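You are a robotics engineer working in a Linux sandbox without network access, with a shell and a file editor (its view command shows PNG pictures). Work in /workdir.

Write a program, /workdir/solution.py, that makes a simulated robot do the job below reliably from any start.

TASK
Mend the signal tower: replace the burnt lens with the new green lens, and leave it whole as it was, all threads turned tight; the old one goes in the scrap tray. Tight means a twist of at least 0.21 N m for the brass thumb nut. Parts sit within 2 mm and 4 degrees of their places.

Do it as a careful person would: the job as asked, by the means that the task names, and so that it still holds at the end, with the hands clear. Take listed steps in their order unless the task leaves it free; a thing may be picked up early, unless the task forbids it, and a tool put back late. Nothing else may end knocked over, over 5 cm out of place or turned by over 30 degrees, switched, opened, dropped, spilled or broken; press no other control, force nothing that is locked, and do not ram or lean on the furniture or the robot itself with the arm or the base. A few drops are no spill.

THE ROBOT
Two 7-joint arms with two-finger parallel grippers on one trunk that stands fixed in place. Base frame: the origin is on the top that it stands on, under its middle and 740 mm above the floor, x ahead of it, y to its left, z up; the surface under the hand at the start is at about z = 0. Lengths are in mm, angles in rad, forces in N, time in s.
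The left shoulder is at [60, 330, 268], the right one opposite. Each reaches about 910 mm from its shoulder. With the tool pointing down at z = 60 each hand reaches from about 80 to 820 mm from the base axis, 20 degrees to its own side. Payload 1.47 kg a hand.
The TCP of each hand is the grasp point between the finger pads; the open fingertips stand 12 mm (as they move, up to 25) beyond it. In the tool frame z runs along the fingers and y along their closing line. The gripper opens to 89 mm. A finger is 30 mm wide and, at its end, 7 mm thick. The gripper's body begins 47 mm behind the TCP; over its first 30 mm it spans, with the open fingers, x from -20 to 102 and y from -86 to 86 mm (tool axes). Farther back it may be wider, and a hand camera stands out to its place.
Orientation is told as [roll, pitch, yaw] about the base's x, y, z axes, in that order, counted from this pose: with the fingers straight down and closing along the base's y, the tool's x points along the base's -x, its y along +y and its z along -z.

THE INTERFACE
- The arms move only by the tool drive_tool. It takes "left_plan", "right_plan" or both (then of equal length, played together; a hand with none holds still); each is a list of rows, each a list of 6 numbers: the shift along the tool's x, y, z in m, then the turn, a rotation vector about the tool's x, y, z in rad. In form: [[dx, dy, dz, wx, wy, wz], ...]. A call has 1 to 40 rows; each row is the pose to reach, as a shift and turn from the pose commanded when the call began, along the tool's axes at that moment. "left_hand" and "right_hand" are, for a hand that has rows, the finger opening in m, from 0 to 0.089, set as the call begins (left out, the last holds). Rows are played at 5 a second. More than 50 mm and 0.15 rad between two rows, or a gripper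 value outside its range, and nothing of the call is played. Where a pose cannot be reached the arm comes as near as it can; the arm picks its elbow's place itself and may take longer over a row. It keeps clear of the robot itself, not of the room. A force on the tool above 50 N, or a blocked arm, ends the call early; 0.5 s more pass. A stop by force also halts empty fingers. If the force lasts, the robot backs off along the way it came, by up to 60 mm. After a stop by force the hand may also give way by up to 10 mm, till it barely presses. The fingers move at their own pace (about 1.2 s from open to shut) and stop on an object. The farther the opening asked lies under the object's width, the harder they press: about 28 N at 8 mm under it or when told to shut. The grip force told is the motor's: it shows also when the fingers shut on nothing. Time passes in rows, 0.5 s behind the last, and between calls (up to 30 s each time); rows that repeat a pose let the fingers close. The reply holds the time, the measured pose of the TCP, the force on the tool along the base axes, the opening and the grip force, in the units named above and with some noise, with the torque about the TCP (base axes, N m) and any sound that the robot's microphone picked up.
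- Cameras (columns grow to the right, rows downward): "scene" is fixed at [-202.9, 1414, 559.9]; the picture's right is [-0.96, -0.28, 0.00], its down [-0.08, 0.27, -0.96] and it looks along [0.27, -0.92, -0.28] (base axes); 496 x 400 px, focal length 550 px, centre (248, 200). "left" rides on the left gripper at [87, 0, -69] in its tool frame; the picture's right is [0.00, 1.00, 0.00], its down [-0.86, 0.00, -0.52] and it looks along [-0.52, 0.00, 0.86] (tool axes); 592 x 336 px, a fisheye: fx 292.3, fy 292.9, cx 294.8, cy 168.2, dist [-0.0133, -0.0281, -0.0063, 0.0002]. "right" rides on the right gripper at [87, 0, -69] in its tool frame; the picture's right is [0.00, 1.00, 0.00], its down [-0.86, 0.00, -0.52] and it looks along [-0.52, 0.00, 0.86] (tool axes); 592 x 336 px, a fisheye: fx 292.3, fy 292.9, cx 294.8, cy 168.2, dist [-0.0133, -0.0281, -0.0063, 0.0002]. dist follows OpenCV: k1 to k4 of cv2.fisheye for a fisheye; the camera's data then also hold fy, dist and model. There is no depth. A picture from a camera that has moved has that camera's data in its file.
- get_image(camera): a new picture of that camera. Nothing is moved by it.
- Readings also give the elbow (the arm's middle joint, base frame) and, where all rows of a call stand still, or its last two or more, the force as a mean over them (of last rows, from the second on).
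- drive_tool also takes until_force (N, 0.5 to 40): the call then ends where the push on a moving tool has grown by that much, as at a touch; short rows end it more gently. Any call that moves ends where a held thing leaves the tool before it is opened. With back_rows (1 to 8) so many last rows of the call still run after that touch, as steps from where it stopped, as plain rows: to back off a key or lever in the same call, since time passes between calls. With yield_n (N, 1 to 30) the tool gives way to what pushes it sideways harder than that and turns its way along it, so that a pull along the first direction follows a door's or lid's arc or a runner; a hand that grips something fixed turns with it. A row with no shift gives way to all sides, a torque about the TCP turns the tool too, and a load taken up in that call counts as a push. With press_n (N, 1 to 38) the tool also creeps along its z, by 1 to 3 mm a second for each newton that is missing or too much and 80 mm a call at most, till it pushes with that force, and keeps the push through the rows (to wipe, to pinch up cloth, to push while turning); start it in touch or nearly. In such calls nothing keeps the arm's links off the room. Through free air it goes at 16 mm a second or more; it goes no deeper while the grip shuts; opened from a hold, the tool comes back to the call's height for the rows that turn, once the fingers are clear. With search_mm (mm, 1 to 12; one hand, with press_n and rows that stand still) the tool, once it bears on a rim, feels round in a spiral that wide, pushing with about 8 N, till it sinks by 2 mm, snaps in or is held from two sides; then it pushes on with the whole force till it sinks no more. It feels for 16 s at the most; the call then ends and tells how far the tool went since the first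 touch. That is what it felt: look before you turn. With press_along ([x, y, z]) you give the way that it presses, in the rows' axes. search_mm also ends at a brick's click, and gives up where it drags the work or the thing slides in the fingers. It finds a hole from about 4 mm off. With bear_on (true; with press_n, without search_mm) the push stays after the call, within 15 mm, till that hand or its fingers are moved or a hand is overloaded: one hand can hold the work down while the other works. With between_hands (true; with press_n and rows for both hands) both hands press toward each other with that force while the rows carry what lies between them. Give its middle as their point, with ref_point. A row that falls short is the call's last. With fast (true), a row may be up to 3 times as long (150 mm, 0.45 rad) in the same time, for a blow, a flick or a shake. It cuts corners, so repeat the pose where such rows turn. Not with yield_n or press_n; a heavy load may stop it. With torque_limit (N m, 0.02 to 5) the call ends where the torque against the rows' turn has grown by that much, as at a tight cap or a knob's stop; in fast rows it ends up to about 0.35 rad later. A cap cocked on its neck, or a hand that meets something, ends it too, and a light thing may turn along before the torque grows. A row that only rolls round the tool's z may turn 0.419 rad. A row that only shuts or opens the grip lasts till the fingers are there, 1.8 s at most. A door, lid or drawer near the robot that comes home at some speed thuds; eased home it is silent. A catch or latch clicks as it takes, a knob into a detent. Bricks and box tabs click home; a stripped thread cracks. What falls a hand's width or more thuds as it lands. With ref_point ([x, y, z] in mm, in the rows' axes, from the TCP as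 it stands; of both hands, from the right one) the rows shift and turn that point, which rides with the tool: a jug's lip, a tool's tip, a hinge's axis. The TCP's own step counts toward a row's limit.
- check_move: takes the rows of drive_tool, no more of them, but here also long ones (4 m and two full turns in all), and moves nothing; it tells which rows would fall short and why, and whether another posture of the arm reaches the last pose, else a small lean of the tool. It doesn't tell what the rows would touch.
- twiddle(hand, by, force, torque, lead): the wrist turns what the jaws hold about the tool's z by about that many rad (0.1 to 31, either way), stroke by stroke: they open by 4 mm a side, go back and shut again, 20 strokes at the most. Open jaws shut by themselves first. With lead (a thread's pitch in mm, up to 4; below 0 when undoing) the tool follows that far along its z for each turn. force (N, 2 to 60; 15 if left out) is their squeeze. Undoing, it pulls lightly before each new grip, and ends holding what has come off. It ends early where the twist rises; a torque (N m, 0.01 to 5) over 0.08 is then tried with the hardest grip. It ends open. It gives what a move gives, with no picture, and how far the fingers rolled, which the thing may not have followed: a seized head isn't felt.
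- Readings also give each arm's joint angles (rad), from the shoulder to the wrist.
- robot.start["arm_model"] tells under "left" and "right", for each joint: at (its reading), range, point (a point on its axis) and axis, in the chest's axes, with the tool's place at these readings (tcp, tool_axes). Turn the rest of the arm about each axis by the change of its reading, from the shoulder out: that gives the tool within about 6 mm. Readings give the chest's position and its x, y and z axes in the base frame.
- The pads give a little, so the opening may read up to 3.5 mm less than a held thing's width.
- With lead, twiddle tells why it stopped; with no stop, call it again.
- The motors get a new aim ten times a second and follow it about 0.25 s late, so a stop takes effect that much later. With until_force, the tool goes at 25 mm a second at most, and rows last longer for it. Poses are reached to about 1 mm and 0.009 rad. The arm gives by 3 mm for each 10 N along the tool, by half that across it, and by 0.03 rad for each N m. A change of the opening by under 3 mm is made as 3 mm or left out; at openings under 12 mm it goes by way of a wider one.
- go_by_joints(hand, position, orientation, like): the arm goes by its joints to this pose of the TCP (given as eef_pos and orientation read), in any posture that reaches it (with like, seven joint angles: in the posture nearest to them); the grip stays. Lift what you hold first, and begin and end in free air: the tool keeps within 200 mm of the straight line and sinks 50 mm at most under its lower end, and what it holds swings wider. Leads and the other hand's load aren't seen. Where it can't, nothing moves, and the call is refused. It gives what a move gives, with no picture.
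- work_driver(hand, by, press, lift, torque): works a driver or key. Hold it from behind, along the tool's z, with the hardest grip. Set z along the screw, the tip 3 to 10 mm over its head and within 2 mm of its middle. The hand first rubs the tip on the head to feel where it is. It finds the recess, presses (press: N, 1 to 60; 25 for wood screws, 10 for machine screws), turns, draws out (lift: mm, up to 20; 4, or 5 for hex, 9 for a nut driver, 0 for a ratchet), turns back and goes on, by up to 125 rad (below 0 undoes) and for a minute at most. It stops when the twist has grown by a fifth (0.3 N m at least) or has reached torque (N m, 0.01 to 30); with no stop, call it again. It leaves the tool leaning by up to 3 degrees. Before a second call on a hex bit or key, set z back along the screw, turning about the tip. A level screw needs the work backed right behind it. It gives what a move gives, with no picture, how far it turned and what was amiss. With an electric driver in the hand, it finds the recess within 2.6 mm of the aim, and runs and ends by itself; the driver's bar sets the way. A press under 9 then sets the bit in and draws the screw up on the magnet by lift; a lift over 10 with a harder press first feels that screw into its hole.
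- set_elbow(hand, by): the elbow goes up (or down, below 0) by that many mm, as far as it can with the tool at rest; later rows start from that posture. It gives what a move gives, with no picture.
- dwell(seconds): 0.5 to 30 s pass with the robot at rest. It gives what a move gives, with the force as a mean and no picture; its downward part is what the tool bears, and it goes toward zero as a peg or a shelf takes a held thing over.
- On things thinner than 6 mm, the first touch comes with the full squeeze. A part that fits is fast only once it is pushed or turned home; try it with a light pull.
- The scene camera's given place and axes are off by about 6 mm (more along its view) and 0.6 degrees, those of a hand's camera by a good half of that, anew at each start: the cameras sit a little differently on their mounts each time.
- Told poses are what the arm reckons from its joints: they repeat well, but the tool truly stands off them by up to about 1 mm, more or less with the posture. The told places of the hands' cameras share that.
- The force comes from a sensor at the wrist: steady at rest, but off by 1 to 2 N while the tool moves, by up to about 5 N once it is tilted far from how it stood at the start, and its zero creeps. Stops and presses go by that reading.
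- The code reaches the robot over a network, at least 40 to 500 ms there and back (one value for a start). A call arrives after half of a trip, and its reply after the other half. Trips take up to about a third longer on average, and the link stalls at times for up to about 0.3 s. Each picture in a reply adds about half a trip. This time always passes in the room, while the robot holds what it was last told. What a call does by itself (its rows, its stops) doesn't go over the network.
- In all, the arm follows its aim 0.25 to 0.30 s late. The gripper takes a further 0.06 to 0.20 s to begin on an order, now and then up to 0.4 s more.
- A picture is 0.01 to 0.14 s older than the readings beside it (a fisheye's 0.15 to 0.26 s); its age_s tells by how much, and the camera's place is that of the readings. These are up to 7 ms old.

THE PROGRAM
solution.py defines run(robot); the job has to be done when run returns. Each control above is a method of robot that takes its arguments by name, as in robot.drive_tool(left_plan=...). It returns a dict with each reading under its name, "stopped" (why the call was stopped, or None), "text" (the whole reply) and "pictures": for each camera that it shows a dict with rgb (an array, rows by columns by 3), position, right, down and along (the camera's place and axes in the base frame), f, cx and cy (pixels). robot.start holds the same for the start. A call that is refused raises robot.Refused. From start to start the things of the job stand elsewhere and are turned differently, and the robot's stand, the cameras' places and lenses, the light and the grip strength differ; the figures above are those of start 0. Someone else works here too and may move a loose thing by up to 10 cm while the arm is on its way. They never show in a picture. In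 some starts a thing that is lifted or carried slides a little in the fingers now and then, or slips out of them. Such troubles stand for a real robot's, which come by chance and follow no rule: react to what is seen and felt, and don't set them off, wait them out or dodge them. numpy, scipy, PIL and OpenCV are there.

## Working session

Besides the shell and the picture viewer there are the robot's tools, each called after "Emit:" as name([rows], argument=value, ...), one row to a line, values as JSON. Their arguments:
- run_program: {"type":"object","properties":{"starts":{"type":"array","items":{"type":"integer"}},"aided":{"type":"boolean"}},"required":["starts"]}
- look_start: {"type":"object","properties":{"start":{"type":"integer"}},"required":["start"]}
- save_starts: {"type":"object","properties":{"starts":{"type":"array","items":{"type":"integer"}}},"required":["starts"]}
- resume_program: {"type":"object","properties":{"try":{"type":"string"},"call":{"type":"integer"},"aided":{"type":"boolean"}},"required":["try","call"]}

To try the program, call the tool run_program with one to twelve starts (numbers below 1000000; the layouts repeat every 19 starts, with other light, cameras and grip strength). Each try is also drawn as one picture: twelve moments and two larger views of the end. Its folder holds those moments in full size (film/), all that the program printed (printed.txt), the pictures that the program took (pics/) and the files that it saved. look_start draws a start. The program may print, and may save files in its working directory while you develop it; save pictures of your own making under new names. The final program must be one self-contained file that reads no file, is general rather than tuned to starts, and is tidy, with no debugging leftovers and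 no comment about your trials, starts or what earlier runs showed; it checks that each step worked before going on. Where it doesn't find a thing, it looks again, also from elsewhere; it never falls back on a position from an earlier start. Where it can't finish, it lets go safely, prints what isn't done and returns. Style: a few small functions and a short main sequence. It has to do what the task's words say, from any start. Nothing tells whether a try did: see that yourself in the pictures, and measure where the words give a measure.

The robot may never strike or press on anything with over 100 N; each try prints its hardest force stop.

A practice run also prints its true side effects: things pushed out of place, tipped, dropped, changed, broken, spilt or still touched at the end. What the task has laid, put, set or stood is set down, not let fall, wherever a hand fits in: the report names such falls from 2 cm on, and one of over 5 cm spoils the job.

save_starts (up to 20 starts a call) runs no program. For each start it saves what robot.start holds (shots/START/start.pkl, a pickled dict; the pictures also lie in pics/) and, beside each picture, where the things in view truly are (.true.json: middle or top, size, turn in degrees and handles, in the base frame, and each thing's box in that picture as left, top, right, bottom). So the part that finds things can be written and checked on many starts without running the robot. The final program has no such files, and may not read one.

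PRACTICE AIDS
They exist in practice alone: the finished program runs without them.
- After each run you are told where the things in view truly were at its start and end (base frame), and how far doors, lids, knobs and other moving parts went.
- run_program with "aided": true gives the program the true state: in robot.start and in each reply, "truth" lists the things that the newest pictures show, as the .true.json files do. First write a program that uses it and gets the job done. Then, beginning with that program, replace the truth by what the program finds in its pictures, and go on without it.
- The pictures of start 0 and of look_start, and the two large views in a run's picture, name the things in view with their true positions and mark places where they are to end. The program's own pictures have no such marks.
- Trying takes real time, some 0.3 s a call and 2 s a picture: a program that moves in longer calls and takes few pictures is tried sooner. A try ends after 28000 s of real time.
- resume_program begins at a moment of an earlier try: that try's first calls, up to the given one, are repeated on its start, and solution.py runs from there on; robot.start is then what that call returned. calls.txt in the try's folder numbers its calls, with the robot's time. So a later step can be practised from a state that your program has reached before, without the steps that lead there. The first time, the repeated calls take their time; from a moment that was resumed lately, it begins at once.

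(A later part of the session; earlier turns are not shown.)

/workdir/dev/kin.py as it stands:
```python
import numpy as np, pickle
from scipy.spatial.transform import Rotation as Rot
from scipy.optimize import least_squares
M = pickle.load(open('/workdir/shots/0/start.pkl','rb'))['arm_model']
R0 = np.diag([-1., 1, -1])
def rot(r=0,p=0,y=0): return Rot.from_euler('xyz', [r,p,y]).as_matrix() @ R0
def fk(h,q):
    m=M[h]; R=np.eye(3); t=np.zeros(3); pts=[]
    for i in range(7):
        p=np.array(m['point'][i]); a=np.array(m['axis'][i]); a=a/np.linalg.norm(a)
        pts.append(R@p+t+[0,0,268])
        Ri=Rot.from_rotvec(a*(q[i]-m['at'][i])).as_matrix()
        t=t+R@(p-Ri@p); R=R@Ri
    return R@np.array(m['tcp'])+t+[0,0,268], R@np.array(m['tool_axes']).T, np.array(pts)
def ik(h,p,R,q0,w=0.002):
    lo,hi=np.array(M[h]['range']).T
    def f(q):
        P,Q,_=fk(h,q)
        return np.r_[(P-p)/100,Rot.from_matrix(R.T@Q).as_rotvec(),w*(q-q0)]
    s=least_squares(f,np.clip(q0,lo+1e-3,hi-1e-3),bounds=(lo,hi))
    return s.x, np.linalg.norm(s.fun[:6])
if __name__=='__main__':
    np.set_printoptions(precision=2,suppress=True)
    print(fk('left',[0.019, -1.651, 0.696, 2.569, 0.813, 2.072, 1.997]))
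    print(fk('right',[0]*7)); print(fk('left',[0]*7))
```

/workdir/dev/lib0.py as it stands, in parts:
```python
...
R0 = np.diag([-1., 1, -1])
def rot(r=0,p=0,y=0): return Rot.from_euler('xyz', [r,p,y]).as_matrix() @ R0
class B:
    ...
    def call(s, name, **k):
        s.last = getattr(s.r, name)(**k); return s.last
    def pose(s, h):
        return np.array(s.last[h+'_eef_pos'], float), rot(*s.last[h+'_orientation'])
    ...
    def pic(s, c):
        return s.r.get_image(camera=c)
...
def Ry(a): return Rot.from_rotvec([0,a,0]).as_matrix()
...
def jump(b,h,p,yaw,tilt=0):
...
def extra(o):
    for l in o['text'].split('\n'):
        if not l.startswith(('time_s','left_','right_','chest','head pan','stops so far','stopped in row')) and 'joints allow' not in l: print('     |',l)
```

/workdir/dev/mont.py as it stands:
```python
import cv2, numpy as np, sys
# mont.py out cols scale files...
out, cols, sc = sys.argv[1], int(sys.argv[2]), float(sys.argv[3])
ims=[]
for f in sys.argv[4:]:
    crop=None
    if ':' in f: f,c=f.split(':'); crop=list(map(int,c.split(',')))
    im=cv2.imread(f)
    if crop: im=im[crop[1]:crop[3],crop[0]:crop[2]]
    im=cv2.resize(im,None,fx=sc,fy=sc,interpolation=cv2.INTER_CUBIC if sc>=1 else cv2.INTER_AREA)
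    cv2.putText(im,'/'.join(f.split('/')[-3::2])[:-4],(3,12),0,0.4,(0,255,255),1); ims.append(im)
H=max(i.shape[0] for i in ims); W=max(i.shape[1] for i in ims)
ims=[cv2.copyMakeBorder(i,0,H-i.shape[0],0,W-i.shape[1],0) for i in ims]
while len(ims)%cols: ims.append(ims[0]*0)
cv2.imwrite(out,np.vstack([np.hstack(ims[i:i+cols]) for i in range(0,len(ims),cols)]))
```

```bash
cd /workdir && cat dev/lib0.py > solution.py && cat >> solution.py <<'EOF'
TILT=0.52
np.set_printoptions(suppress=True,precision=2,linewidth=200)
import sys, io, contextlib
def run(robot):
    f=open('log.txt','w')
    with contextlib.redirect_stdout(f):
        main(robot)
    f.close()
def fk(m,q):
    R=np.eye(3); t=np.zeros(3)
    for i in range(7):
        p=np.array(m['point'][i]); a=np.array(m['axis'][i]); a=a/np.linalg.norm(a)
        Ri=Rot.from_rotvec(a*(q[i]-m['at'][i])).as_matrix()
        t=t+R@(p-Ri@p); R=R@Ri
    return R@np.array(m['tcp'])+t+[0,0,268], R@np.array(m['tool_axes']).T
def goq(b,h,q):
    p,R=fk(b.r.start['arm_model'][h],q)
    try:
        o=b.call('go_by_joints',hand=h,position=list(map(float,p)),orientation=list(map(float,Rot.from_matrix(R@R0).as_euler('xyz'))),like=list(map(float,q)))
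    except b.r.Refused as e:
        print('REFUSED',h,q,e); return None
    print('goq',h,np.round(q,2),'->',o[h+'_eef_pos'],'q',o[h+'_joint angles'],'elbow',o[h+'_elbow'],o['stopped'],'t',o['time_s'])
    extra(o); return o
def check(b,h,p,R):
    p0,Ra=b.pose(h)
    d = Ra.T @ (np.array(p, float) - p0); w = Rot.from_matrix(Ra.T @ R).as_rotvec()
    o=b.r.check_move(**{h+'_plan':[list(map(float,np.r_[d/1000*k/4,w*k/4])) for k in (1,2,3,4)]})
    return 'ok' if 'every row' in o['text'] else '--'
def main(robot):
    b = B(robot); h='right'
    q7=robot.start['left_joint angles'][6]
    T=np.array([185,200.])
    jump(b,h,[250,0,380],-1.6,0)
    for q1 in (-0.3,0,0.4,0.8,1.2,1.6):
        print('=========',q1)
        goq(b,'left',[q1,0.0,-q1-0.3,1.5,0,1.5,q7])
        jump(b,h,[230,80,380],-1.1,0.3); b.pic(h)
        if jump(b,h,[185,50,280],-2.0,0):
            for z in (280,190,160):
                print(z,[check(b,h,[*T,z],rot(y=y)) for y in (0.4,0,-0.4,-0.8,-1.2,-1.6,-2.0,-2.4,-2.8,-3.2,-3.6,-4.0,-4.4)])
        jump(b,h,[250,0,380],-1.6,0)
EOF
```

```text
(no output)
```

Emit:
run_program(starts=[21], aided=true)

```text
start 21: the program ran to its end; ended at 61 s after 265 calls; force stops 6, the hardest at 81 N; side effects: none; picture: runs/011_start21/film.png
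truly, at the start (base frame, mm): green lens middle [297.0, 184.0, 20.0], turned 64.0 degrees; orange lens middle [185.0, 200.0, 96.0], turned -90.0 degrees; red lens middle [185.0, 200.0, 132.0], turned -90.0 degrees; grey tower cover middle [185.0, 200.0, 157.0], turned -90.0 degrees; brass thumb nut middle [185.0, 200.0, 173.0], turned -90.0 degrees; burnt lens middle [185.0, 200.0, 60.0], turned -90.0 degrees; scrap tray top [169.0, -38.0, 4.0], turned -80.0 degrees; leaflet middle [351.0, 520.0, 133.0], turned -73.0 degrees; scrap tray middle [169.0, -38.0, 18.0], turned -80.0 degrees
truly, at the end (base frame, mm): green lens middle [297.0, 184.0, 20.0], turned 64.0 degrees; orange lens middle [185.0, 200.0, 96.0], turned -90.0 degrees; red lens middle [185.0, 200.0, 132.0], turned -90.0 degrees; grey tower cover middle [185.0, 200.0, 157.0], turned -90.0 degrees; brass thumb nut middle [185.0, 200.0, 173.0], turned -90.0 degrees; burnt lens middle [185.0, 200.0, 60.0], turned -90.0 degrees; scrap tray top [169.0, -38.0, 4.0], turned -80.0 degrees; scrap tray middle [169.0, -38.0, 18.0], turned -80.0 degrees; leaflet middle [351.0, 520.0, 133.0], turned -73.0 degrees
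```

```bash
cd /workdir && grep -v "^jump" runs/011_start21/log.txt | cut -c1-230; python3 dev/mont.py view/a.png 3 0.7 runs/011_start21/pics/*right.png
```

```text
========= -0.3
goq left [-0.3   0.    0.    1.5   0.    1.5   2.52] -> [505.9, 493.7, 425.2] q [-0.429, -0.103, 0.061, 1.63, 0.028, 1.457, 2.506] elbow [82.0, 335.9, 565.0] stopped (left hand): the force on the tool passed its limit at 59 N (the
     | stopped (left hand): the force on the tool passed its limit at 59 N (the readings are from after the stop); the commanded pose is now the measured one
280 ['ok', '--', '--', '--', '--', '--', '--', '--', '--', 'ok', 'ok', 'ok', 'ok']
190 ['--', '--', '--', '--', '--', '--', '--', '--', '--', '--', '--', '--', 'ok']
160 ['--', '--', '--', '--', '--', 'ok', '--', '--', '--', '--', '--', '--', 'ok']
========= 0
goq left [ 0.    0.   -0.3   1.5   0.    1.5   2.52] -> [511.2, 493.6, 421.8] q [-0.431, -0.143, 0.052, 1.703, 0.059, 1.363, 2.475] elbow [70.9, 332.0, 566.0] stopped (left hand): the force on the tool passed its limit at 73 N (th
     | stopped (left hand): the force on the tool passed its limit at 73 N (the readings are from after the stop); the commanded pose is now the measured one
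280 ['ok', '--', '--', '--', '--', '--', '--', '--', '--', 'ok', 'ok', 'ok', 'ok']
190 ['--', '--', '--', '--', '--', '--', '--', '--', '--', '--', '--', '--', 'ok']
160 ['--', '--', '--', '--', '--', 'ok', '--', '--', '--', '--', '--', '--', 'ok']
========= 0.4
goq left [ 0.4   0.   -0.7   1.5   0.    1.5   2.52] -> [515.0, 491.2, 420.2] q [0.143, -0.178, -0.457, 1.737, -0.016, 1.318, 2.525] elbow [57.9, 354.0, 565.0] stopped (left hand): the force on the tool passed its limit at 66 N (t
     | stopped (left hand): the force on the tool passed its limit at 66 N (the readings are from after the stop); the commanded pose is now the measured one
280 ['ok', '--', '--', '--', 'ok', 'ok', 'ok', 'ok', 'ok', 'ok', 'ok', 'ok', 'ok']
190 ['ok', '--', '--', '--', 'ok', 'ok', 'ok', 'ok', 'ok', 'ok', 'ok', 'ok', 'ok']
160 ['ok', '--', '--', '--', 'ok', 'ok', 'ok', 'ok', 'ok', 'ok', 'ok', 'ok', 'ok']
========= 0.8
goq left [ 0.8   0.   -1.1   1.5   0.    1.5   2.52] -> [518.8, 496.4, 423.7] q [0.478, -0.236, -0.745, 1.745, -0.096, 1.285, 2.585] elbow [49.0, 376.1, 562.0] stopped (left hand): the force on the tool passed its limit at 81 N (t
     | stopped (left hand): the force on the tool passed its limit at 81 N (the readings are from after the stop); the commanded pose is now the measured one
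280 ['ok', 'ok', 'ok', 'ok', 'ok', 'ok', 'ok', 'ok', 'ok', 'ok', 'ok', 'ok', 'ok']
190 ['ok', 'ok', '--', 'ok', 'ok', 'ok', 'ok', 'ok', 'ok', 'ok', 'ok', 'ok', 'ok']
160 ['ok', 'ok', '--', 'ok', 'ok', 'ok', 'ok', 'ok', 'ok', 'ok', 'ok', 'ok', 'ok']
========= 1.2
goq left [ 1.2   0.   -1.5   1.5   0.    1.5   2.52] -> [518.3, 497.4, 419.8] q [0.644, -0.298, -0.867, 1.77, -0.171, 1.269, 2.625] elbow [40.9, 394.0, 557.9] stopped (left hand): the force on the tool passed its limit at 64 N (th
     | stopped (left hand): the force on the tool passed its limit at 64 N (the readings are from after the stop); the commanded pose is now the measured one
280 ['ok', 'ok', 'ok', 'ok', 'ok', 'ok', 'ok', 'ok', 'ok', 'ok', 'ok', 'ok', 'ok']
190 ['ok', 'ok', 'ok', 'ok', 'ok', 'ok', 'ok', 'ok', 'ok', 'ok', 'ok', 'ok', 'ok']
160 ['ok', 'ok', 'ok', 'ok', 'ok', 'ok', 'ok', 'ok', 'ok', 'ok', 'ok', 'ok', 'ok']
========= 1.6
goq left [ 1.6   0.   -1.9   1.5   0.    1.5   2.52] -> [519.7, 496.3, 419.3] q [0.716, -0.33, -0.908, 1.777, -0.227, 1.265, 2.665] elbow [39.1, 402.8, 555.9] stopped (left hand): the force on the tool passed its limit at 57 N (th
     | stopped (left hand): the force on the tool passed its limit at 57 N (the readings are from after the stop); the commanded pose is now the measured one
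280 ['ok', 'ok', 'ok', 'ok', 'ok', 'ok', 'ok', 'ok', 'ok', 'ok', 'ok', 'ok', 'ok']
190 ['ok', 'ok', 'ok', 'ok', 'ok', 'ok', 'ok', 'ok', 'ok', 'ok', 'ok', 'ok', 'ok']
160 ['ok', 'ok', 'ok', 'ok', 'ok', 'ok', 'ok', 'ok', 'ok', 'ok', 'ok', 'ok', 'ok']
```

View /workdir/view/a.png

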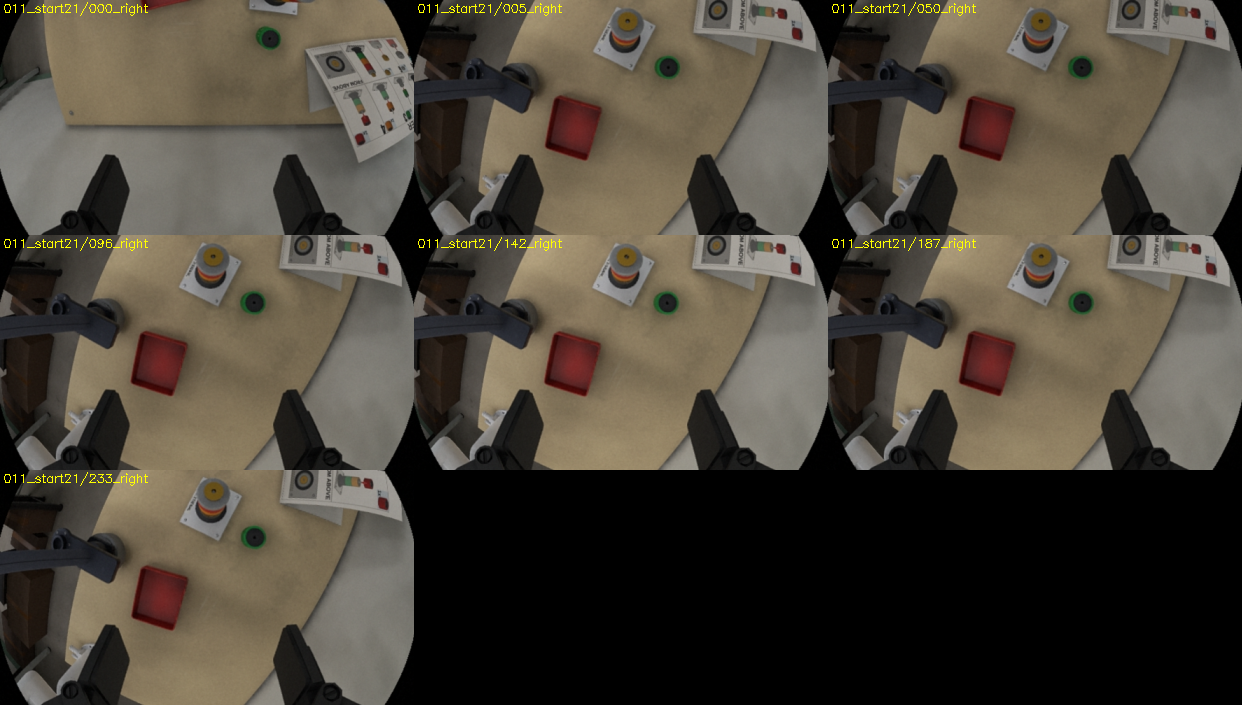

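```bash
cd /workdir && python3 - <<'EOF'
import sys; sys.path.insert(0,'dev')
from kin import *
import json,glob
np.set_printoptions(precision=2,suppress=True,linewidth=200)
for p in ([330,520,480],[300,560,480],[280,600,480]):
  for yaw in (0,):
    q,e=ik('left',np.array(p,float),rot(y=yaw),np.array([0.9,-0.3,-1.3,1.6,0,1.6,2.5]))
    print(p,yaw,q,e,fk('left',q)[2][3])
for s in range(19):
    d=pickle.load(open(f'shots/{s}/start.pkl','rb'))
    T={}
    for f in glob.glob(f'shots/{s}/pics/*.true.json'):
        for t in json.load(open(f))['things']: T[t['name']]=t
    L=T.get('leaflet')
    out=''
    if L:
        a=np.radians(L['yaw']); u=np.array([np.cos(a),np.sin(a)]); v=np.array([-u[1],u[0]]); c=np.array(L['centre'][:2])
        out=str((c+210*u-96*v).round())+str((c+210*u+96*v).round())
    print(s,d['left_eef_pos'],d['left_joint angles'][0],d['left_joint angles'][6],d['right_eef_pos'],d['right_joint angles'][6],T.get('burnt lens',{}).get('centre'),out)
EOF
```

```text
[330, 520, 480] 0 [ 0.54 -0.56 -0.68  1.64 -0.37  1.93  2.95] 5.311847886774834e-06 [-28.03 420.57 537.62]
[300, 560, 480] 0 [ 0.47 -0.59 -0.71  1.63 -0.4   1.95  2.83] 5.184906041637615e-06 [-40.94 419.2  533.53]
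[280, 600, 480] 0 [ 0.43 -0.57 -0.78  1.59 -0.43  1.95  2.71] 5.019081965583468e-06 [-40.88 417.25 534.19]
0 [367.7, 423.4, 406.6] -0.963 2.583 [318.7, 26.3, 444.2] -2.203 [185.0, 150.0, 60.0] [333. 233.][525. 237.]
1 [346.2, 182.9, 423.3] 1.286 -2.347 [387.8, -53.1, 433.9] -2.447 [185.0, 150.0, 60.0] [322. 253.][514. 259.]
2 [313.9, 434.6, 393.6] -0.719 2.594 [386.9, 61.8, 359.7] -2.26 [185.0, 200.0, 60.0] [321. 291.][504. 347.]
3 [462.5, -7.1, 372.2] 0.578 -2.428 [433.9, -330.1, 372.0] -2.613 [185.0, 0.0, 60.0] 
4 [270.2, 283.3, 448.7] 1.21 -2.325 [433.9, -329.7, 356.8] -2.581 [185.0, 150.0, 60.0] [204. 255.][396. 261.]
5 [386.4, 63.3, 336.0] 0.625 -2.466 [326.0, -330.2, 357.0] -2.494 [135.0, 50.0, 60.0] [236. 148.][427. 171.]
6 [318.0, 39.9, 415.7] 0.649 -2.337 [327.2, -330.5, 356.6] -2.517 [185.0, 0.0, 60.0] [165. 149.][348.  93.]
7 [337.4, 198.5, 378.6] 1.044 -2.435 [326.9, -330.8, 378.4] -2.436 [135.0, 50.0, 60.0] [218. 199.][410. 193.]
8 [341.0, 368.5, 412.5] -0.874 2.653 [391.1, 23.8, 393.4] -2.32 [185.0, 200.0, 60.0] [214. 372.][399. 322.]
9 [391.6, 2.5, 387.8] 0.628 -2.365 [326.7, -330.0, 387.9] -2.522 [185.0, 0.0, 60.0] [178.  96.][369.  76.]
10 [348.6, 478.7, 363.3] -0.667 2.592 [327.2, -329.9, 363.3] -2.559 [135.0, 150.0, 60.0] [273. 261.][459. 307.]
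11 [373.7, 446.9, 425.1] -1.07 2.531 [434.1, -330.0, 356.9] -2.662 [185.0, 200.0, 60.0] [180. 398.][365. 348.]
12 [355.2, 515.4, 447.9] -1.042 2.442 [319.0, 31.8, 413.4] -2.197 [185.0, 200.0, 60.0] [328. 213.][519. 226.]
13 [333.8, 204.6, 415.9] 1.004 -2.468 [433.4, -330.7, 416.1] 1.969 [185.0, 100.0, 60.0] [239. 268.][430. 251.]
14 [331.2, 452.4, 407.9] -0.747 2.578 [314.2, 62.3, 458.1] -2.143 [185.0, 200.0, 60.0] [326. 187.][517. 200.]
15 [431.5, 455.5, 447.2] -1.389 2.574 [327.0, -329.7, 356.8] -2.635 [135.0, 150.0, 60.0] [240. 232.][432. 236.]
16 [371.9, 123.1, 457.9] 0.778 -2.517 [326.9, -329.8, 357.1] -2.648 [185.0, 100.0, 60.0] 
17 [354.4, 458.0, 435.0] -0.778 2.602 [319.7, 3.1, 463.6] -2.244 [185.0, 200.0, 60.0] [265. 349.][456. 336.]
18 [337.0, 390.7, 358.1] -0.929 2.564 [390.0, 25.6, 425.0] -2.304 [185.0, 200.0, 60.0] [265. 316.][456. 336.]
```

```bash
cd /workdir && python3 - <<'EOF'
import sys; sys.path.insert(0,'dev')
from kin import *
np.set_printoptions(precision=2,suppress=True,linewidth=200)
for p in ([380,520,450],[400,480,450],[390,560,430]):
  for q1 in (1.0,1.4,1.8):
    q,e=ik('left',np.array(p,float),rot(y=-1.0),np.array([q1,-0.3,-q1-0.4,1.6,0,1.6,1.9]))
    print(p,q1,q,round(e,4),fk('left',q)[2][3],fk('left',q)[2][4])
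EOF
```

```text
[380, 520, 450] 1.0 [ 0.73 -0.53 -0.84  1.66 -0.4   1.83  2.  ] 0.0 [ -0.57 437.24 539.07] [304.75 509.61 696.76]
[380, 520, 450] 1.4 [ 0.87 -0.6  -0.87  1.65 -0.47  1.88  2.08] 0.0 [  0.75 461.9  528.27] [304.18 515.47 696.76]
[380, 520, 450] 1.8 [ 1.87  0.34 -2.59  1.68  0.18  1.75  1.43] 0.0 [ 69.86 268.89 559.25] [322.64 470.19 696.76]
[400, 480, 450] 1.0 [ 0.8  -0.5  -0.81  1.66 -0.37  1.82  2.1 ] 0.0 [ 11.42 434.25 542.63] [324.12 476.5  696.76]
[400, 480, 450] 1.4 [ 0.94 -0.58 -0.86  1.66 -0.45  1.86  2.18] 0.0 [ 14.72 459.7  532.15] [324.09 482.61 696.76]
[400, 480, 450] 1.8 [ 1.92  0.36 -2.55  1.68  0.2   1.76  1.52] 0.0 [ 66.36 262.2  557.86] [338.04 436.05 696.76]
[390, 560, 430] 1.0 [ 0.74 -0.47 -0.97  1.65 -0.39  1.76  1.9 ] 0.0 [ 10.11 434.28 542.38] [316.31 541.54 676.76]
[390, 560, 430] 1.4 [ 1.53  0.32 -2.35  1.67  0.23  1.7   1.32] 0.0 [ 99.96 275.39 557.96] [338.1  504.52 676.76]
[390, 560, 430] 1.8 [ 1.8   0.25 -2.54  1.67  0.14  1.68  1.4 ] 0.0 [ 81.97 292.42 562.55] [334.02 508.63 676.76]
```

```bash
cd /workdir && cat > dev/lib1.py <<'EOF'
import numpy as np, pickle, contextlib
from scipy.spatial.transform import Rotation as Rot
np.set_printoptions(suppress=True,precision=2,linewidth=200)
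DOWN = np.diag([-1., 1, -1])
BASE={'left':np.array([60.,330]),'right':np.array([60.,-330])}
TILT=0.52
def wrap(a): return (a+np.pi)%(2*np.pi)-np.pi
def axes(yaw,tilt=0.): return Rot.from_euler('xyz',[0,tilt,yaw]).as_matrix()@DOWN
def truth(o): return {t['name']: t for t in o.get('truth', [])}
class Hand:
    def __init__(s,robot,side):
        s.robot,s.side=robot,side; s.out=robot.start; s.sync()
    def get(s,k): return s.out[s.side+'_'+k]
    def measured(s): return np.array(s.get('eef_pos'),float), Rot.from_euler('xyz',s.get('orientation')).as_matrix()@DOWN
    def sync(s): s.p,s.R=s.measured()
    def log(s,what):
        o=s.out; p,R=s.measured()
        print(what,'|',p,'err',p-s.p,Rot.from_matrix(R@s.R.T).as_rotvec()*1000,'F',s.get('wrist_force'),'T',s.get('torque'),'gap',s.get('finger_gap'),s.get('finger_force'),'t',o['time_s'])
        for l in o['text'].split('\n'):
            if not l.startswith(('time_s','left_','right_','chest','head pan','stops so far','stopped in row')) and 'joints allow' not in l: print('     |',l[:260])
    def move(s,p=None,R=None,step=40,grip=None,rest=0,**kw):
        p=s.p if p is None else np.array(p,float); R=s.R if R is None else R
        d=s.R.T@(p-s.p); w=Rot.from_matrix(s.R.T@R).as_rotvec()
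        n=int(min(40-rest,max(1,np.ceil(np.linalg.norm(d)/step),np.ceil(np.linalg.norm(w)/0.14))))
        rows=[np.r_[d/1000,w].__mul__(min(i,n)/n).tolist() for i in range(1,n+rest+1)]
        kw[s.side+'_plan']=rows
        if grip is not None: kw[s.side+'_hand']=grip/1000
        s.out=s.robot.drive_tool(**kw); s.p,s.R=p,R
        s.log('move')
        if s.out['stopped'] or 'press_n' in kw: s.sync()
        return s.out['stopped']
    def jump(s,p,yaw,tilt=0.,like=None):
        R=axes(yaw,tilt); p=np.array(p,float)
        d=(p-247*R[:,2])[:2]-BASE[s.side]; az=np.arctan2(d[1],d[0]); g=1 if s.side=='right' else -1
        like=like or [g*az,0,0,1.7,0,1.4,g*wrap(az-yaw-np.pi)]
        try: s.out=s.robot.go_by_joints(hand=s.side,position=p.tolist(),orientation=[0.,tilt,wrap(yaw)],like=list(map(float,like)))
        except s.robot.Refused as e:
            print('REFUSED',p,yaw,tilt,e); return False
        s.p,s.R=p,R
        s.log('jump %s'%s.get('joint angles'))
        if s.out['stopped']: s.sync()
        return not s.out['stopped']
    def pic(s):
        o=s.robot.get_image(camera=s.side); s.truth=truth(o); return o['pictures'][s.side]
def run(robot):
    with open('log.txt','w') as f, contextlib.redirect_stdout(f):
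        main(robot)
def park_left(L):
    g=np.sign(L.get('joint angles')[6])
    return L.jump([380,520,450],-1.0 if g>0 else 1.4,like=[1.0,-.3,-1.4,1.6,0,1.6,1.9*g])
def tcp(xy,z,yaw,tilt):
    return np.r_[np.array(xy[:2],float)+(5.2 if tilt else 0)*np.array([np.cos(yaw),np.sin(yaw)]),z]
EOF
python3 - <<'EOF'
import sys; sys.path.insert(0,'/workdir/dev')
from lib1 import *
import lib0
print(np.abs(axes(.3,.52)-lib0.rot(y=.3)@lib0.Ry(.52)).max())
print(axes(0,.52), lib0.rot(y=0)@lib0.Ry(.52))
EOF
tail -30 runs/007_start3/printed.txt | cut -c1-250
```

```text
2.220446049250313e-16
[[-0.87  0.   -0.5 ]
 [ 0.    1.    0.  ]
 [ 0.5   0.   -0.87]] [[-0.87  0.   -0.5 ]
 [ 0.    1.    0.  ]
 [ 0.5   0.   -0.87]]
move right [188.6  -3.7 223.1] -> [188.8, -3.2, 223.6] [-0.003, 0.517, -0.803] F [0.4, 0.1, 0.0] T [-0.03, 0.0, 0.04] gap 48.4  t 337.8
move right [188.6  -3.7 273.1] -> [187.6, -3.8, 272.7] [-0.003, 0.515, -0.803] F [0.1, 0.1, -0.1] T [-0.02, -0.02, 0.02] gap 48.4  t 339.9
jump right [330.   14.8 463.1] -1.57 0.52 -> [330.1, 15.0, 463.4] [0.0, 0.52, -1.566] q [0.803, -0.38, -0.068, 1.902, 0.372, 1.276, -0.888] elbow [21.1, -375.9, 559.9] None t 342.7
jump right [400.  -15.2 253.1] -1.57 0.52 -> [400.4, -14.9, 253.3] [0.004, 0.522, -1.565] q [0.576, -0.227, 0.01, 2.327, 0.602, 0.829, -1.354] elbow [47.0, -337.0, 564.9] None t 345.0
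move right [400.  -15.2  93.1] -> [399.0, -16.3, 93.0] [0.0, 0.518, -1.574] F [0.3, 0.0, -0.1] T [-0.04, 0.02, 0.03] gap 48.4  t 346.9
move right [400.  -15.2  23.1] -> [399.1, -14.7, 34.6] [0.0, 0.518, -1.574] F [0.0, 0.0, 0.1] T [0.0, -0.02, 0.01] gap 48.4 stopped in row 22 (right hand): the force on the tool changed by as much as t 352.9
grip right 66 -> [399.1, -14.7, 34.6] [0.0, 0.518, -1.574] F [0.1, -0.1, 0.3] T [-0.01, -0.01, 0.01] gap 65.6 0.1  t 354.4
move right [400.  -15.2  93.1] -> [400.3, -15.6, 92.6] [0.0, 0.516, -1.566] F [0.1, 0.0, 0.2] T [0.0, -0.01, 0.02] gap 65.6  t 355.7
move right [400.  -15.2 253.1] -> [401.3, -16.1, 253.3] [-0.005, 0.522, -1.569] F [-0.3, -0.1, 0.0] T [0.01, -0.05, -0.02] gap 65.6  t 358.2
===== burnt
jump right [188.6  -3.7 263.1] -0.8 0.52 -> [188.1, -3.9, 263.3] [0.007, 0.52, -0.794] q [0.461, -0.555, 0.354, 2.484, 0.742, 1.279, -1.838] elbow [-49.0, -364.0, 543.0] None t 360.0
move right [188.6  -3.7 223.1] -> [188.2, -4.0, 222.3] [-0.01, 0.52, -0.808] F [0.1, 0.1, 0.6] T [-0.05, -0.03, 0.02] gap 65.6  t 361.3
move right [188.6  -3.7  75.1] -> [189.4, -3.4, 75.5] [-0.002, 0.524, -0.803] F [-0.1, 0.1, 0.6] T [-0.04, -0.05, 0.02] gap 65.6  t 368.7
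grip right 0 -> [189.3, -3.6, 75.5] [0.0, 0.518, -0.801] F [0.2, 0.1, 0.7] T [-0.04, -0.01, 0.02] gap 48.4 27.0  t 371.7
move right [188.6  -3.7  76.1] -> [188.6, -3.5, 76.4] [0.0, 0.518, -0.801] F [0.5, -0.2, 0.6] T [-0.02, -0.02, 0.02] gap 48.4  t 373.4
move right [188.6  -3.7  77.1] -> [188.6, -3.4, 76.5] [0.0, 0.518, -0.801] F [0.3, -0.3, 0.6] T [-0.03, -0.01, 0.02] gap 48.4  t 374.5
move right [188.6  -3.7  78.1] -> [188.7, -3.2, 78.9] [0.003, 0.523, -0.796] F [0.3, 0.0, 0.4] T [-0.05, -0.03, 0.02] gap 48.4  t 375.7
move right [188.6  -3.7  85.1] -> [188.6, -4.1, 84.4] [0.003, 0.524, -0.794] F [0.1, 0.1, 0.4] T [-0.04, -0.04, 0.01] gap 48.4  t 376.9
move right [188.6  -3.7 188.1] -> [189.5, -4.0, 188.5] [-0.003, 0.52, -0.801] F [0.4, 0.2, 0.2] T [-0.06, 0.0, 0.04] gap 48.4  t 382.0
move right [188.6  -3.7 223.1] -> [188.0, -3.5, 223.1] [-0.005, 0.521, -0.81] F [0.3, 0.0, 0.2] T [-0.04, -0.01, 0.02] gap 48.4  t 384.3
move right [188.6  -3.7 273.1] -> [188.6, -3.6, 272.8] [0.0, 0.52, -0.797] F [0.1, -0.1, 0.0] T [0.01, -0.02, 0.02] gap 48.4  t 386.5
jump right [330.   14.8 463.1] -1.57 0.52 -> [330.1, 14.5, 463.3] [0.0, 0.523, -1.569] q [0.799, -0.386, -0.066, 1.908, 0.372, 1.272, -0.885] elbow [20.0, -376.9, 559.1] None t 389.2
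jump right [ 255.9 -192.5  253.1] -0.3 0.52 -> [255.7, -192.9, 252.8] [-0.002, 0.523, -0.302] q [0.834, -0.532, -0.443, 2.429, 0.143, 1.581, -2.377] elbow [4.0, -425.0, 544.1] None t 392.6
move right [ 255.9 -192.5   93.1] -> [257.4, -192.1, 93.1] [0.005, 0.513, -0.295] F [0.4, 0.2, 0.3] T [-0.05, -0.02, 0.02] gap 48.4  t 394.3
move right [ 255.9 -192.5   23.1] -> [255.4, -192.5, 39.1] [0.003, 0.522, -0.297] F [0.3, 0.1, 2.1] T [-0.1, -0.05, 0.04] gap 48.4 stopped in row 21 (right hand): the force on the tool changed by as much as t 400.1
grip right 66 -> [255.4, -192.6, 39.1] [0.003, 0.522, -0.297] F [0.4, 0.4, 0.9] T [-0.06, -0.02, 0.05] gap 65.6 0.1  t 401.7
move right [ 255.9 -192.5   93.1] -> [255.2, -192.3, 92.9] [-0.005, 0.52, -0.304] F [0.3, 0.2, 0.9] T [-0.04, -0.03, 0.03] gap 65.6  t 403.0
move right [ 255.9 -192.5  253.1] -> [256.5, -192.6, 253.1] [-0.003, 0.516, -0.306] F [0.3, 0.1, 0.7] T [-0.02, -0.01, 0.02] gap 65.6  t 405.7
jump right [ 330 -130  230] -0.19999999999999998 -0.6 -> [329.6, -129.5, 229.8] [-0.004, -0.602, -0.199] q [0.909, -0.684, 0.021, 2.758, -0.686, 0.913, -1.625] elbow [-30.0, -443.1, 527.9] None t 408.4
move right [ 330 -130   90] -> [330.5, -129.7, 90.6] [0.002, -0.602, -0.201] F [0.4, 0.7, -0.2] T [-0.09, 0.01, -0.06] gap 65.6  t 410.2
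```

```bash
cd /workdir && cat dev/lib1.py > solution.py && cat >> solution.py <<'EOF'
def pick(H,xy,z,yaw,tilt,op=66):
    H.jump(tcp(xy,280,yaw,tilt),yaw,tilt)
    H.move(tcp(xy,z+60,yaw,tilt),grip=op,rest=2); H.pic()
    H.move(tcp(xy,z,yaw,tilt),step=10,until_force=8,rest=2); H.pic()
    H.move(grip=0); H.pic()
    H.move(tcp(xy,z+30,yaw,tilt),step=15)
    H.move(tcp(xy,280,yaw,tilt))
def probe(H,T,z_top,yaw,tilt,offs):
    for d in offs:
        print('--- offset',d)
        H.move(tcp(T+d,z_top+6,yaw,tilt),step=10,rest=3)
        H.move(tcp(T+d,z_top-12,yaw,tilt),step=2,until_force=5)
        H.move(tcp(T+d,z_top+6,yaw,tilt),step=5)
def main(robot):
    L=Hand(robot,'left'); H=Hand(robot,'right')
    L.jump([380,300,450],-1.0); park_left(L)
    T=np.array([185.,0])
    H.move(H.p+[0,0,200])
    pick(H,[37,-175],35.1,0.5,TILT)
    yaw=-0.8
    H.jump(tcp(T,280,yaw,TILT),yaw,TILT)
    H.move(tcp(T,222,yaw,TILT),rest=2); H.pic()
    probe(H,T,177+35,yaw,TILT,[np.array(d,float) for d in ((0,0),(1,0),(2,0),(3,0),(4,0),(-1,0),(-2,0),(-3,0),(-4,0),(0,1),(0,2),(0,3),(0,-1),(0,-2),(0,-3))])
    H.pic()
EOF
```

```text
(no output)
```

Emit:
resume_program(try="007_start3", call=109, aided=true)

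```text
start 3: the program ran to its end; ended at 473 s after 61 calls; force stops 0; side effects: st green is still touched; picture: runs/012_start3/film.png
truly, at the start (base frame, mm): green lens middle [37.0, -175.0, 20.0], turned 98.0 degrees; orange lens middle [185.0, 0.0, 96.0], turned -90.0 degrees; red lens middle [185.0, 0.0, 132.0], turned -90.0 degrees; grey tower cover middle [185.0, 0.0, 157.0], turned -90.0 degrees; brass thumb nut middle [185.0, 0.0, 173.0], turned -90.0 degrees; burnt lens middle [185.0, 0.0, 60.0], turned -90.0 degrees; scrap tray top [251.0, -191.0, 4.0], turned -106.0 degrees; scrap tray middle [251.0, -191.0, 18.0], turned -106.0 degrees
truly, at the end (base frame, mm): green lens middle [185.0, -4.0, 202.0], turned 24.0 degrees; orange lens middle [399.0, -10.0, 20.0], turned -135.0 degrees; red lens middle [400.0, -90.0, 20.0], turned -135.0 degrees; grey tower cover middle [399.0, -170.0, 9.0], turned -134.0 degrees; brass thumb nut middle [401.0, -249.0, 8.0], turned -142.0 degrees; burnt lens middle [185.0, 0.0, 60.0], turned -90.0 degrees; scrap tray top [251.0, -191.0, 4.0], turned -106.0 degrees; scrap tray middle [251.0, -191.0, 18.0], turned -106.0 degrees; leaflet middle [335.0, 352.0, 133.0], turned -108.0 degrees
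```

```bash
cd /workdir && cut -c1-200 runs/012_start3/log.txt | awk 'NR<22 || /offset/ || /\|  *stopped/ || (NR%3==0)' | head -40; echo ......;  grep -A2 offset runs/012_start3/log.txt | grep -v "^--$" | cut -c1-150 | awk 'NR%3!=2'
```

```text
jump [0.079, -0.435, 0.007, 1.815, 0.007, 1.763, 2.229] | [380.6 300.  449.5] err [ 0.6  0.  -0.5] [-3.84  2.29 -0.  ] F [0.1, 0.6, 0.4] T [-0.06, 0.03, 0.0] gap 88.8 0.1 t 360.4
jump [0.677, -0.494, -0.817, 1.66, -0.367, 1.819, 1.969] | [380.3 520.4 450. ] err [0.3 0.4 0. ] [ 1.68  1.08 -1.  ] F [0.2, 0.0, 0.7] T [0.0, 0.03, -0.01] gap 88.8 0.1 t 362.4
move | [401.6 -17.  454. ] err [ 0.6 -0.8  0.6] [-0.    0.87 -1.5 ] F [0.4, 0.1, 0.1] T [-0.02, 0.04, 0.03] gap 65.6 0.0 t 364.4
jump [1.171, -0.852, -0.012, 2.581, 0.314, 1.826, -2.461] | [  41.3 -172.7  279.8] err [-0.26 -0.19 -0.2 ] [-0.68  3.05  0.5 ] F [0.6, 1.1, 0.8] T [-0.1, -0.01, 0.05] gap 65.6 0.0 t 367.0
move | [  41.3 -172.4   95. ] err [-0.26  0.11 -0.1 ] [0.56 2.59 0.  ] F [0.2, 1.0, 0.7] T [-0.09, -0.05, 0.06] gap 65.6 0.1 t 369.3
move | [  41.3 -172.6   35.3] err [-0.26 -0.09  0.2 ] [0.56 2.59 0.  ] F [0.1, 0.9, 0.6] T [-0.09, -0.03, 0.05] gap 65.6 0.1 t 373.6
move | [  41.4 -172.5   35.4] err [-0.16  0.01  0.3 ] [0.56 2.59 0.  ] F [0.2, 1.1, 0.9] T [-0.11, -0.02, 0.06] gap 49.2 26.9 t 376.5
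move | [  41.6 -172.2   65. ] err [ 0.04  0.31 -0.1 ] [ 2.08  3.42 -0.99] F [0.3, 1.3, 0.1] T [-0.14, -0.02, 0.08] gap 49.2 27.7 t 378.4
move | [  41.6 -172.7  279.3] err [ 0.04 -0.19 -0.7 ] [0.56 2.59 0.  ] F [0.2, 0.7, 0.0] T [-0.07, -0.02, 0.04] gap 49.2 27.1 t 380.7
jump [0.457, -0.559, 0.34, 2.44, 0.724, 1.326, -1.812] | [189.1  -3.8 280.2] err [ 0.48 -0.07  0.2 ] [1.43 1.39 2.  ] F [0.2, 0.1, 0.4] T [-0.06, -0.04, 0.02] gap 49.2 26.9 t 382.6
move | [188.6  -3.5 222. ] err [-0.02  0.23  0.  ] [-0. -0.  4.] F [0.1, 0.4, 0.3] T [-0.09, -0.04, 0.04] gap 49.2 27.0 t 384.4
--- offset [0. 0.]
move | [188.6  -3.7 218. ] err [-0.02  0.03  0.  ] [-0. -0.  4.] F [0.2, -0.1, 0.2] T [-0.02, -0.03, 0.01] gap 49.2 26.7 t 386.7
move | [188.8  -3.9 199.6] err [ 0.18 -0.17 -0.4 ] [1.43 1.4  4.  ] F [0.2, 0.1, 0.2] T [-0.04, -0.02, 0.02] gap 49.2 27.0 t 389.4
move | [188.6  -3.3 218.1] err [-0.02  0.43  0.1 ] [-0. -0.  4.] F [0.2, 0.1, 0.0] T [-0.04, -0.01, 0.02] gap 49.2 27.3 t 391.1
--- offset [1. 0.]
move | [189.4  -3.7 217.5] err [-0.22  0.03 -0.5 ] [-0. -0.  4.] F [0.2, 0.1, 0.1] T [-0.04, -0.03, 0.02] gap 49.2 27.1 t 392.8
move | [189.6  -3.4 199.5] err [-0.02  0.33 -0.5 ] [-0. -0.  4.] F [0.3, 0.0, 0.4] T [-0.04, -0.02, 0.02] gap 49.2 26.8 t 395.5
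move | [189.5  -3.9 217.7] err [-0.12 -0.17 -0.3 ] [ 0.61 -0.62  3.5 ] F [0.4, -0.2, 0.0] T [0.01, 0.01, 0.01] gap 49.2 27.2 t 397.2
--- offset [2. 0.]
move | [190.7  -3.2 218.2] err [0.08 0.53 0.2 ] [-0. -0.  4.] F [0.4, -0.1, 0.1] T [-0.01, 0.01, 0.02] gap 49.2 27.6 t 398.9
--- offset [3. 0.]
move | [192.1  -3.6 217.7] err [ 0.48  0.13 -0.3 ] [-1.43 -1.4   0.  ] F [0.4, -0.1, 0.2] T [-0.01, 0.01, 0.02] gap 49.2 26.6 t 408.0
--- offset [4. 0.]
move | [193.9  -3.3 210. ] err [ 1.28  0.43 10.  ] [-1.43 -1.4   0.  ] F [0.6, -0.2, 1.1] T [-0.03, 0.01, 0.03] gap 49.2 27.3 t 412.0
--- offset [-1.  0.]
move | [187.3  -4.2 217.4] err [-0.32 -0.47 -0.6 ] [0. 0. 0.] F [0.6, -0.2, 0.2] T [-0.01, 0.03, 0.03] gap 49.2 27.1 t 415.1
--- offset [-2.  0.]
move | [185.6  -4.4 218.5] err [-1.02 -0.67  0.5 ] [ 1.43  1.4  -2.  ] F [0.5, 0.0, 0.1] T [-0.02, 0.02, 0.03] gap 49.2 26.6 t 425.8
--- offset [-3.  0.]
move | [186.2  -4.3 208.6] err [ 0.58 -0.57  8.6 ] [ 2.43 -2.48 -2.99] F [2.3, 0.1, 1.1] T [-0.01, -0.04, 0.02] gap 49.2 26.7 t 430.1
--- offset [-4.  0.]
move | [183.5  -3.9 217.1] err [-1.12 -0.17 -0.9 ] [-2.43  2.48  1.99] F [0.5, 0.0, 0.0] T [-0.02, 0.02, 0.03] gap 49.2 27.4 t 433.2
--- offset [0. 1.]
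move | [187.8  -2.7 217.8] err [-0.82  0.03 -0.2 ] [ 0.  0. -2.] F [0.6, -0.1, 0.1] T [-0.01, 0.04, 0.03] gap 49.2 26.9 t 442.8
--- offset [0. 2.]
move | [188.2  -2.6 206.8] err [-0.42 -0.87  6.8 ] [-1.21  1.24 -1.01] F [0.4, -1.3, -0.3] T [-0.04, 0.01, 0.03] gap 49.2 26.9 t 447.1
--- offset [0. 3.]
move | [188.8  -0.3 218.9] err [0.18 0.43 0.9 ] [ 1.21 -1.24 -0.99] F [0.3, -0.1, 0.2] T [-0.02, -0.02, 0.02] gap 49.2 27.3 t 450.3
--- offset [ 0. -1.]
......
--- offset [0. 0.]
move | [188.8  -3.9 199.6] err [ 0.18 -0.17 -0.4 ] [1.43 1.4  4.  ] F [0.2, 0.1, 0.2] T [-0.04, -0.02, 0.02] gap 49.2 27.0 t 389.4
--- offset [1. 0.]
move | [189.6  -3.4 199.5] err [-0.02  0.33 -0.5 ] [-0. -0.  4.] F [0.3, 0.0, 0.4] T [-0.04, -0.02, 0.02] gap 49.2 26.8 t 395.5
--- offset [2. 0.]
move | [190.5  -3.5 208.3] err [-0.12  0.23  8.3 ] [1.43 1.4  3.  ] F [-0.2, -0.2, 0.8] T [-0.03, 0.04, 0.04] gap 49.2 27.0 t 401.3
--- offset [3. 0.]
move | [191.1  -3.7 209. ] err [-0.52  0.03  9.  ] [0. 0. 2.] F [-0.3, 0.0, 1.0] T [-0.03, 0.03, 0.03] gap 49.2 26.7 t 406.7
--- offset [4. 0.]
move | [193.9  -3.3 210. ] err [ 1.28  0.43 10.  ] [-1.43 -1.4   0.  ] F [0.6, -0.2, 1.1] T [-0.03, 0.01, 0.03] gap 49.2 27.3 t 412.0
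--- offset [-1.  0.]
move | [187.8  -4.1 200.1] err [ 0.18 -0.37  0.1 ] [ 1.82 -1.86 -0.49] F [2.3, 1.4, 0.9] T [0.03, -0.05, 0.02] gap 49.2 26.5 t 417.9
--- offset [-2.  0.]
move | [187.3  -4.  200.8] err [ 0.68 -0.27  0.8 ] [ 3.04 -3.1  -3.48] F [3.3, 1.6, 1.2] T [0.03, -0.07, 0.02] gap 49.2 27.1 t 424.1
--- offset [-3.  0.]
move | [186.2  -4.3 208.6] err [ 0.58 -0.57  8.6 ] [ 2.43 -2.48 -2.99] F [2.3, 0.1, 1.1] T [-0.01, -0.04, 0.02] gap 49.2 26.7 t 430.1
--- offset [-4.  0.]
move | [184.2  -3.6 210. ] err [-0.42  0.13 10.  ] [-2.43  2.48  1.99] F [0.1, -0.3, 1.1] T [-0.03, -0.01, 0.02] gap 49.2 27.2 t 435.4
--- offset [0. 1.]
move | [188.   -3.2 199.3] err [-0.62 -0.47 -0.7 ] [1.43 1.4  0.  ] F [0.4, -0.1, 0.0] T [-0.01, 0.02, 0.03] gap 49.2 27.2 t 441.1
--- offset [0. 2.]
move | [188.2  -2.6 206.8] err [-0.42 -0.87  6.8 ] [-1.21  1.24 -1.01] F [0.4, -1.3, -0.3] T [-0.04, 0.01, 0.03] gap 49.2 26.9 t 447.1
--- offset [0. 3.]
move | [188.6   0.2 209.9] err [-0.02  0.93  9.9 ] [ 1.21 -1.24  1.01] F [0.2, -0.4, 1.1] T [-0.02, 0.01, 0.01] gap 49.2 27.1 t 452.7
--- offset [ 0. -1.]
move | [188.4  -4.3 199.4] err [-0.22  0.43 -0.6 ] [1.43 1.4  0.  ] F [0.6, 0.9, 0.1] T [0.01, -0.02, 0.02] gap 49.2 27.0 t 458.6
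--- offset [ 0. -2.]
move | [188.1  -4.6 206.8] err [-0.52  1.13  6.8 ] [ 5.89 -0.29 -0.49] F [1.2, 4.0, -0.4] T [0.1, -0.03, 0.01] gap 49.2 26.9 t 464.6
--- offset [ 0. -3.]
move | [189.1  -7.8 210. ] err [ 0.48 -1.07 10.  ] [-4.46  1.69  0.5 ] F [0.3, 0.3, 1.2] T [-0.03, 0.02, 0.04] gap 49.2 26.9 t 470.4
```

```bash
cd /workdir && sed -n '105,130p' runs/012_start3/calls.txt | cut -c1-120; cat dev/lib1.py > solution.py && cat >> solution.py <<'EOF'
def pick(H,xy,z,yaw,tilt,op=66):
    H.jump(tcp(xy,280,yaw,tilt),yaw,tilt)
    H.move(tcp(xy,z+60,yaw,tilt),grip=op,rest=2); H.pic()
    H.move(tcp(xy,z,yaw,tilt),step=10,until_force=8,rest=2); H.pic()
    H.move(grip=0); H.pic()
    H.move(tcp(xy,z+30,yaw,tilt),step=15)
    H.move(tcp(xy,280,yaw,tilt))
def probe(H,T,z_top,yaw,tilt,offs):
    for d in offs:
        print('--- offset',d)
        H.jump(tcp(T+d,z_top+6,yaw,tilt),yaw,tilt)
        if H.move(tcp(T+d,z_top-12,yaw,tilt),step=2,until_force=4):
            H.move(rest=3,press_n=8,search_mm=5,press_along=(H.R.T@[0,0,-1.]).tolist())
        H.move(np.r_[H.p[:2],z_top+6],step=5)
        H.pic()
def main(robot):
    L=Hand(robot,'left'); H=Hand(robot,'right')
    T=np.array([185.,0])
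    yaw=-0.8
    probe(H,T,175+35,yaw,TILT,[np.array(d,float) for d in ((2,0),(0,-3),(-4,0),(3,3),(0,0))])
    H.move(tcp(T,70,yaw,TILT),step=5,until_force=8); H.pic()
    H.move(grip=66); H.pic()
    H.move(tcp(T,280,yaw,TILT),step=25)
    for xy,z0,zg,tilt in (((399,-10),76,35.1,TILT),((400,-90),112,35.1,TILT),((399,-170),148,28.5,0)):
        print('=====',xy)
        pick(H,xy,zg,-1.57,tilt)
        H.jump(tcp(T,280,yaw,tilt),yaw,tilt)
        H.move(tcp(T,175+zg+10,yaw,tilt),rest=2); H.pic()
        H.move(tcp(T,175+zg-10,yaw,tilt),step=2,until_force=5)
        H.move(tcp(T,z0+zg-5,yaw,tilt),step=5,until_force=8); H.pic()
        H.move(grip=66); H.pic()
        H.move(tcp(T,280,yaw,tilt),step=25)
    print('===== nut')
    pick(H,(401,-249),27,-1.57,0,40)
    H.jump(tcp(T,280,yaw,0),yaw,0)
    H.move(tcp(T,175+27+10,yaw,0),rest=2); H.pic()
    H.move(tcp(T,190,yaw,0),step=2,until_force=4); H.pic()
EOF
```

```text
105 352.9 s drive_tool
106 354.4 s drive_tool
107 355.7 s drive_tool
108 356.1 s get_image
109 358.2 s drive_tool
110 360.4 s go_by_joints
111 362.4 s go_by_joints
112 364.4 s drive_tool
113 367.0 s go_by_joints
114 369.3 s drive_tool
115 369.7 s get_image
116 373.6 s drive_tool
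117 374.0 s get_image
118 376.5 s drive_tool
119 376.9 s get_image
120 378.4 s drive_tool
121 380.7 s drive_tool
122 382.6 s go_by_joints
123 384.4 s drive_tool
124 384.8 s get_image
125 386.7 s drive_tool
126 389.4 s drive_tool
127 391.1 s drive_tool
128 392.8 s drive_tool
129 395.5 s drive_tool
130 397.2 s drive_tool
```

```bash
cd /workdir && tail -8 runs/007_start3/calls.txt; python3 - <<'EOF'
s=open('/workdir/solution.py').read()
s=s.replace("""    yaw=-0.8
    probe(""","""    yaw=-0.8
    L.jump([380,300,450],-1.0); park_left(L)
    pick(H,[37,-175],35.1,0.5,TILT)
    H.jump(tcp(T,280,yaw,TILT),yaw,TILT)
    probe(""")
open('/workdir/solution.py','w').write(s)
EOF
```

```text
132 401.7 s drive_tool
133 403.0 s drive_tool
134 403.4 s get_image
135 405.7 s drive_tool
136 406.1 s get_image
137 408.4 s go_by_joints
138 410.2 s drive_tool
139 410.7 s get_image
```

Emit:
resume_program(try="007_start3", call=135, aided=true)

```text
start 3: the program ran to its end; ended at 639 s after 109 calls; force stops 0; side effects: st nut is still touched; picture: runs/013_start3/film.png
truly, at the start (base frame, mm): green lens middle [37.0, -175.0, 20.0], turned 98.0 degrees; orange lens middle [185.0, 0.0, 96.0], turned -90.0 degrees; red lens middle [185.0, 0.0, 132.0], turned -90.0 degrees; grey tower cover middle [185.0, 0.0, 157.0], turned -90.0 degrees; brass thumb nut middle [185.0, 0.0, 173.0], turned -90.0 degrees; burnt lens middle [185.0, 0.0, 60.0], turned -90.0 degrees; scrap tray top [251.0, -191.0, 4.0], turned -106.0 degrees; scrap tray middle [251.0, -191.0, 18.0], turned -106.0 degrees
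truly, at the end (base frame, mm): green lens middle [185.0, 0.0, 60.0], turned 25.0 degrees; orange lens middle [185.0, 1.0, 96.0], turned -91.0 degrees; red lens middle [185.0, 0.0, 132.0], turned -90.0 degrees; grey tower cover middle [185.0, 0.0, 157.0], turned -90.0 degrees; brass thumb nut middle [185.0, 0.0, 179.0], turned -97.0 degrees; burnt lens middle [250.0, -191.0, 24.0], turned -62.0 degrees; scrap tray top [251.0, -191.0, 4.0], turned -106.0 degrees; scrap tray middle [251.0, -191.0, 18.0], turned -106.0 degrees; leaflet middle [335.0, 352.0, 133.0], turned -108.0 degrees
```

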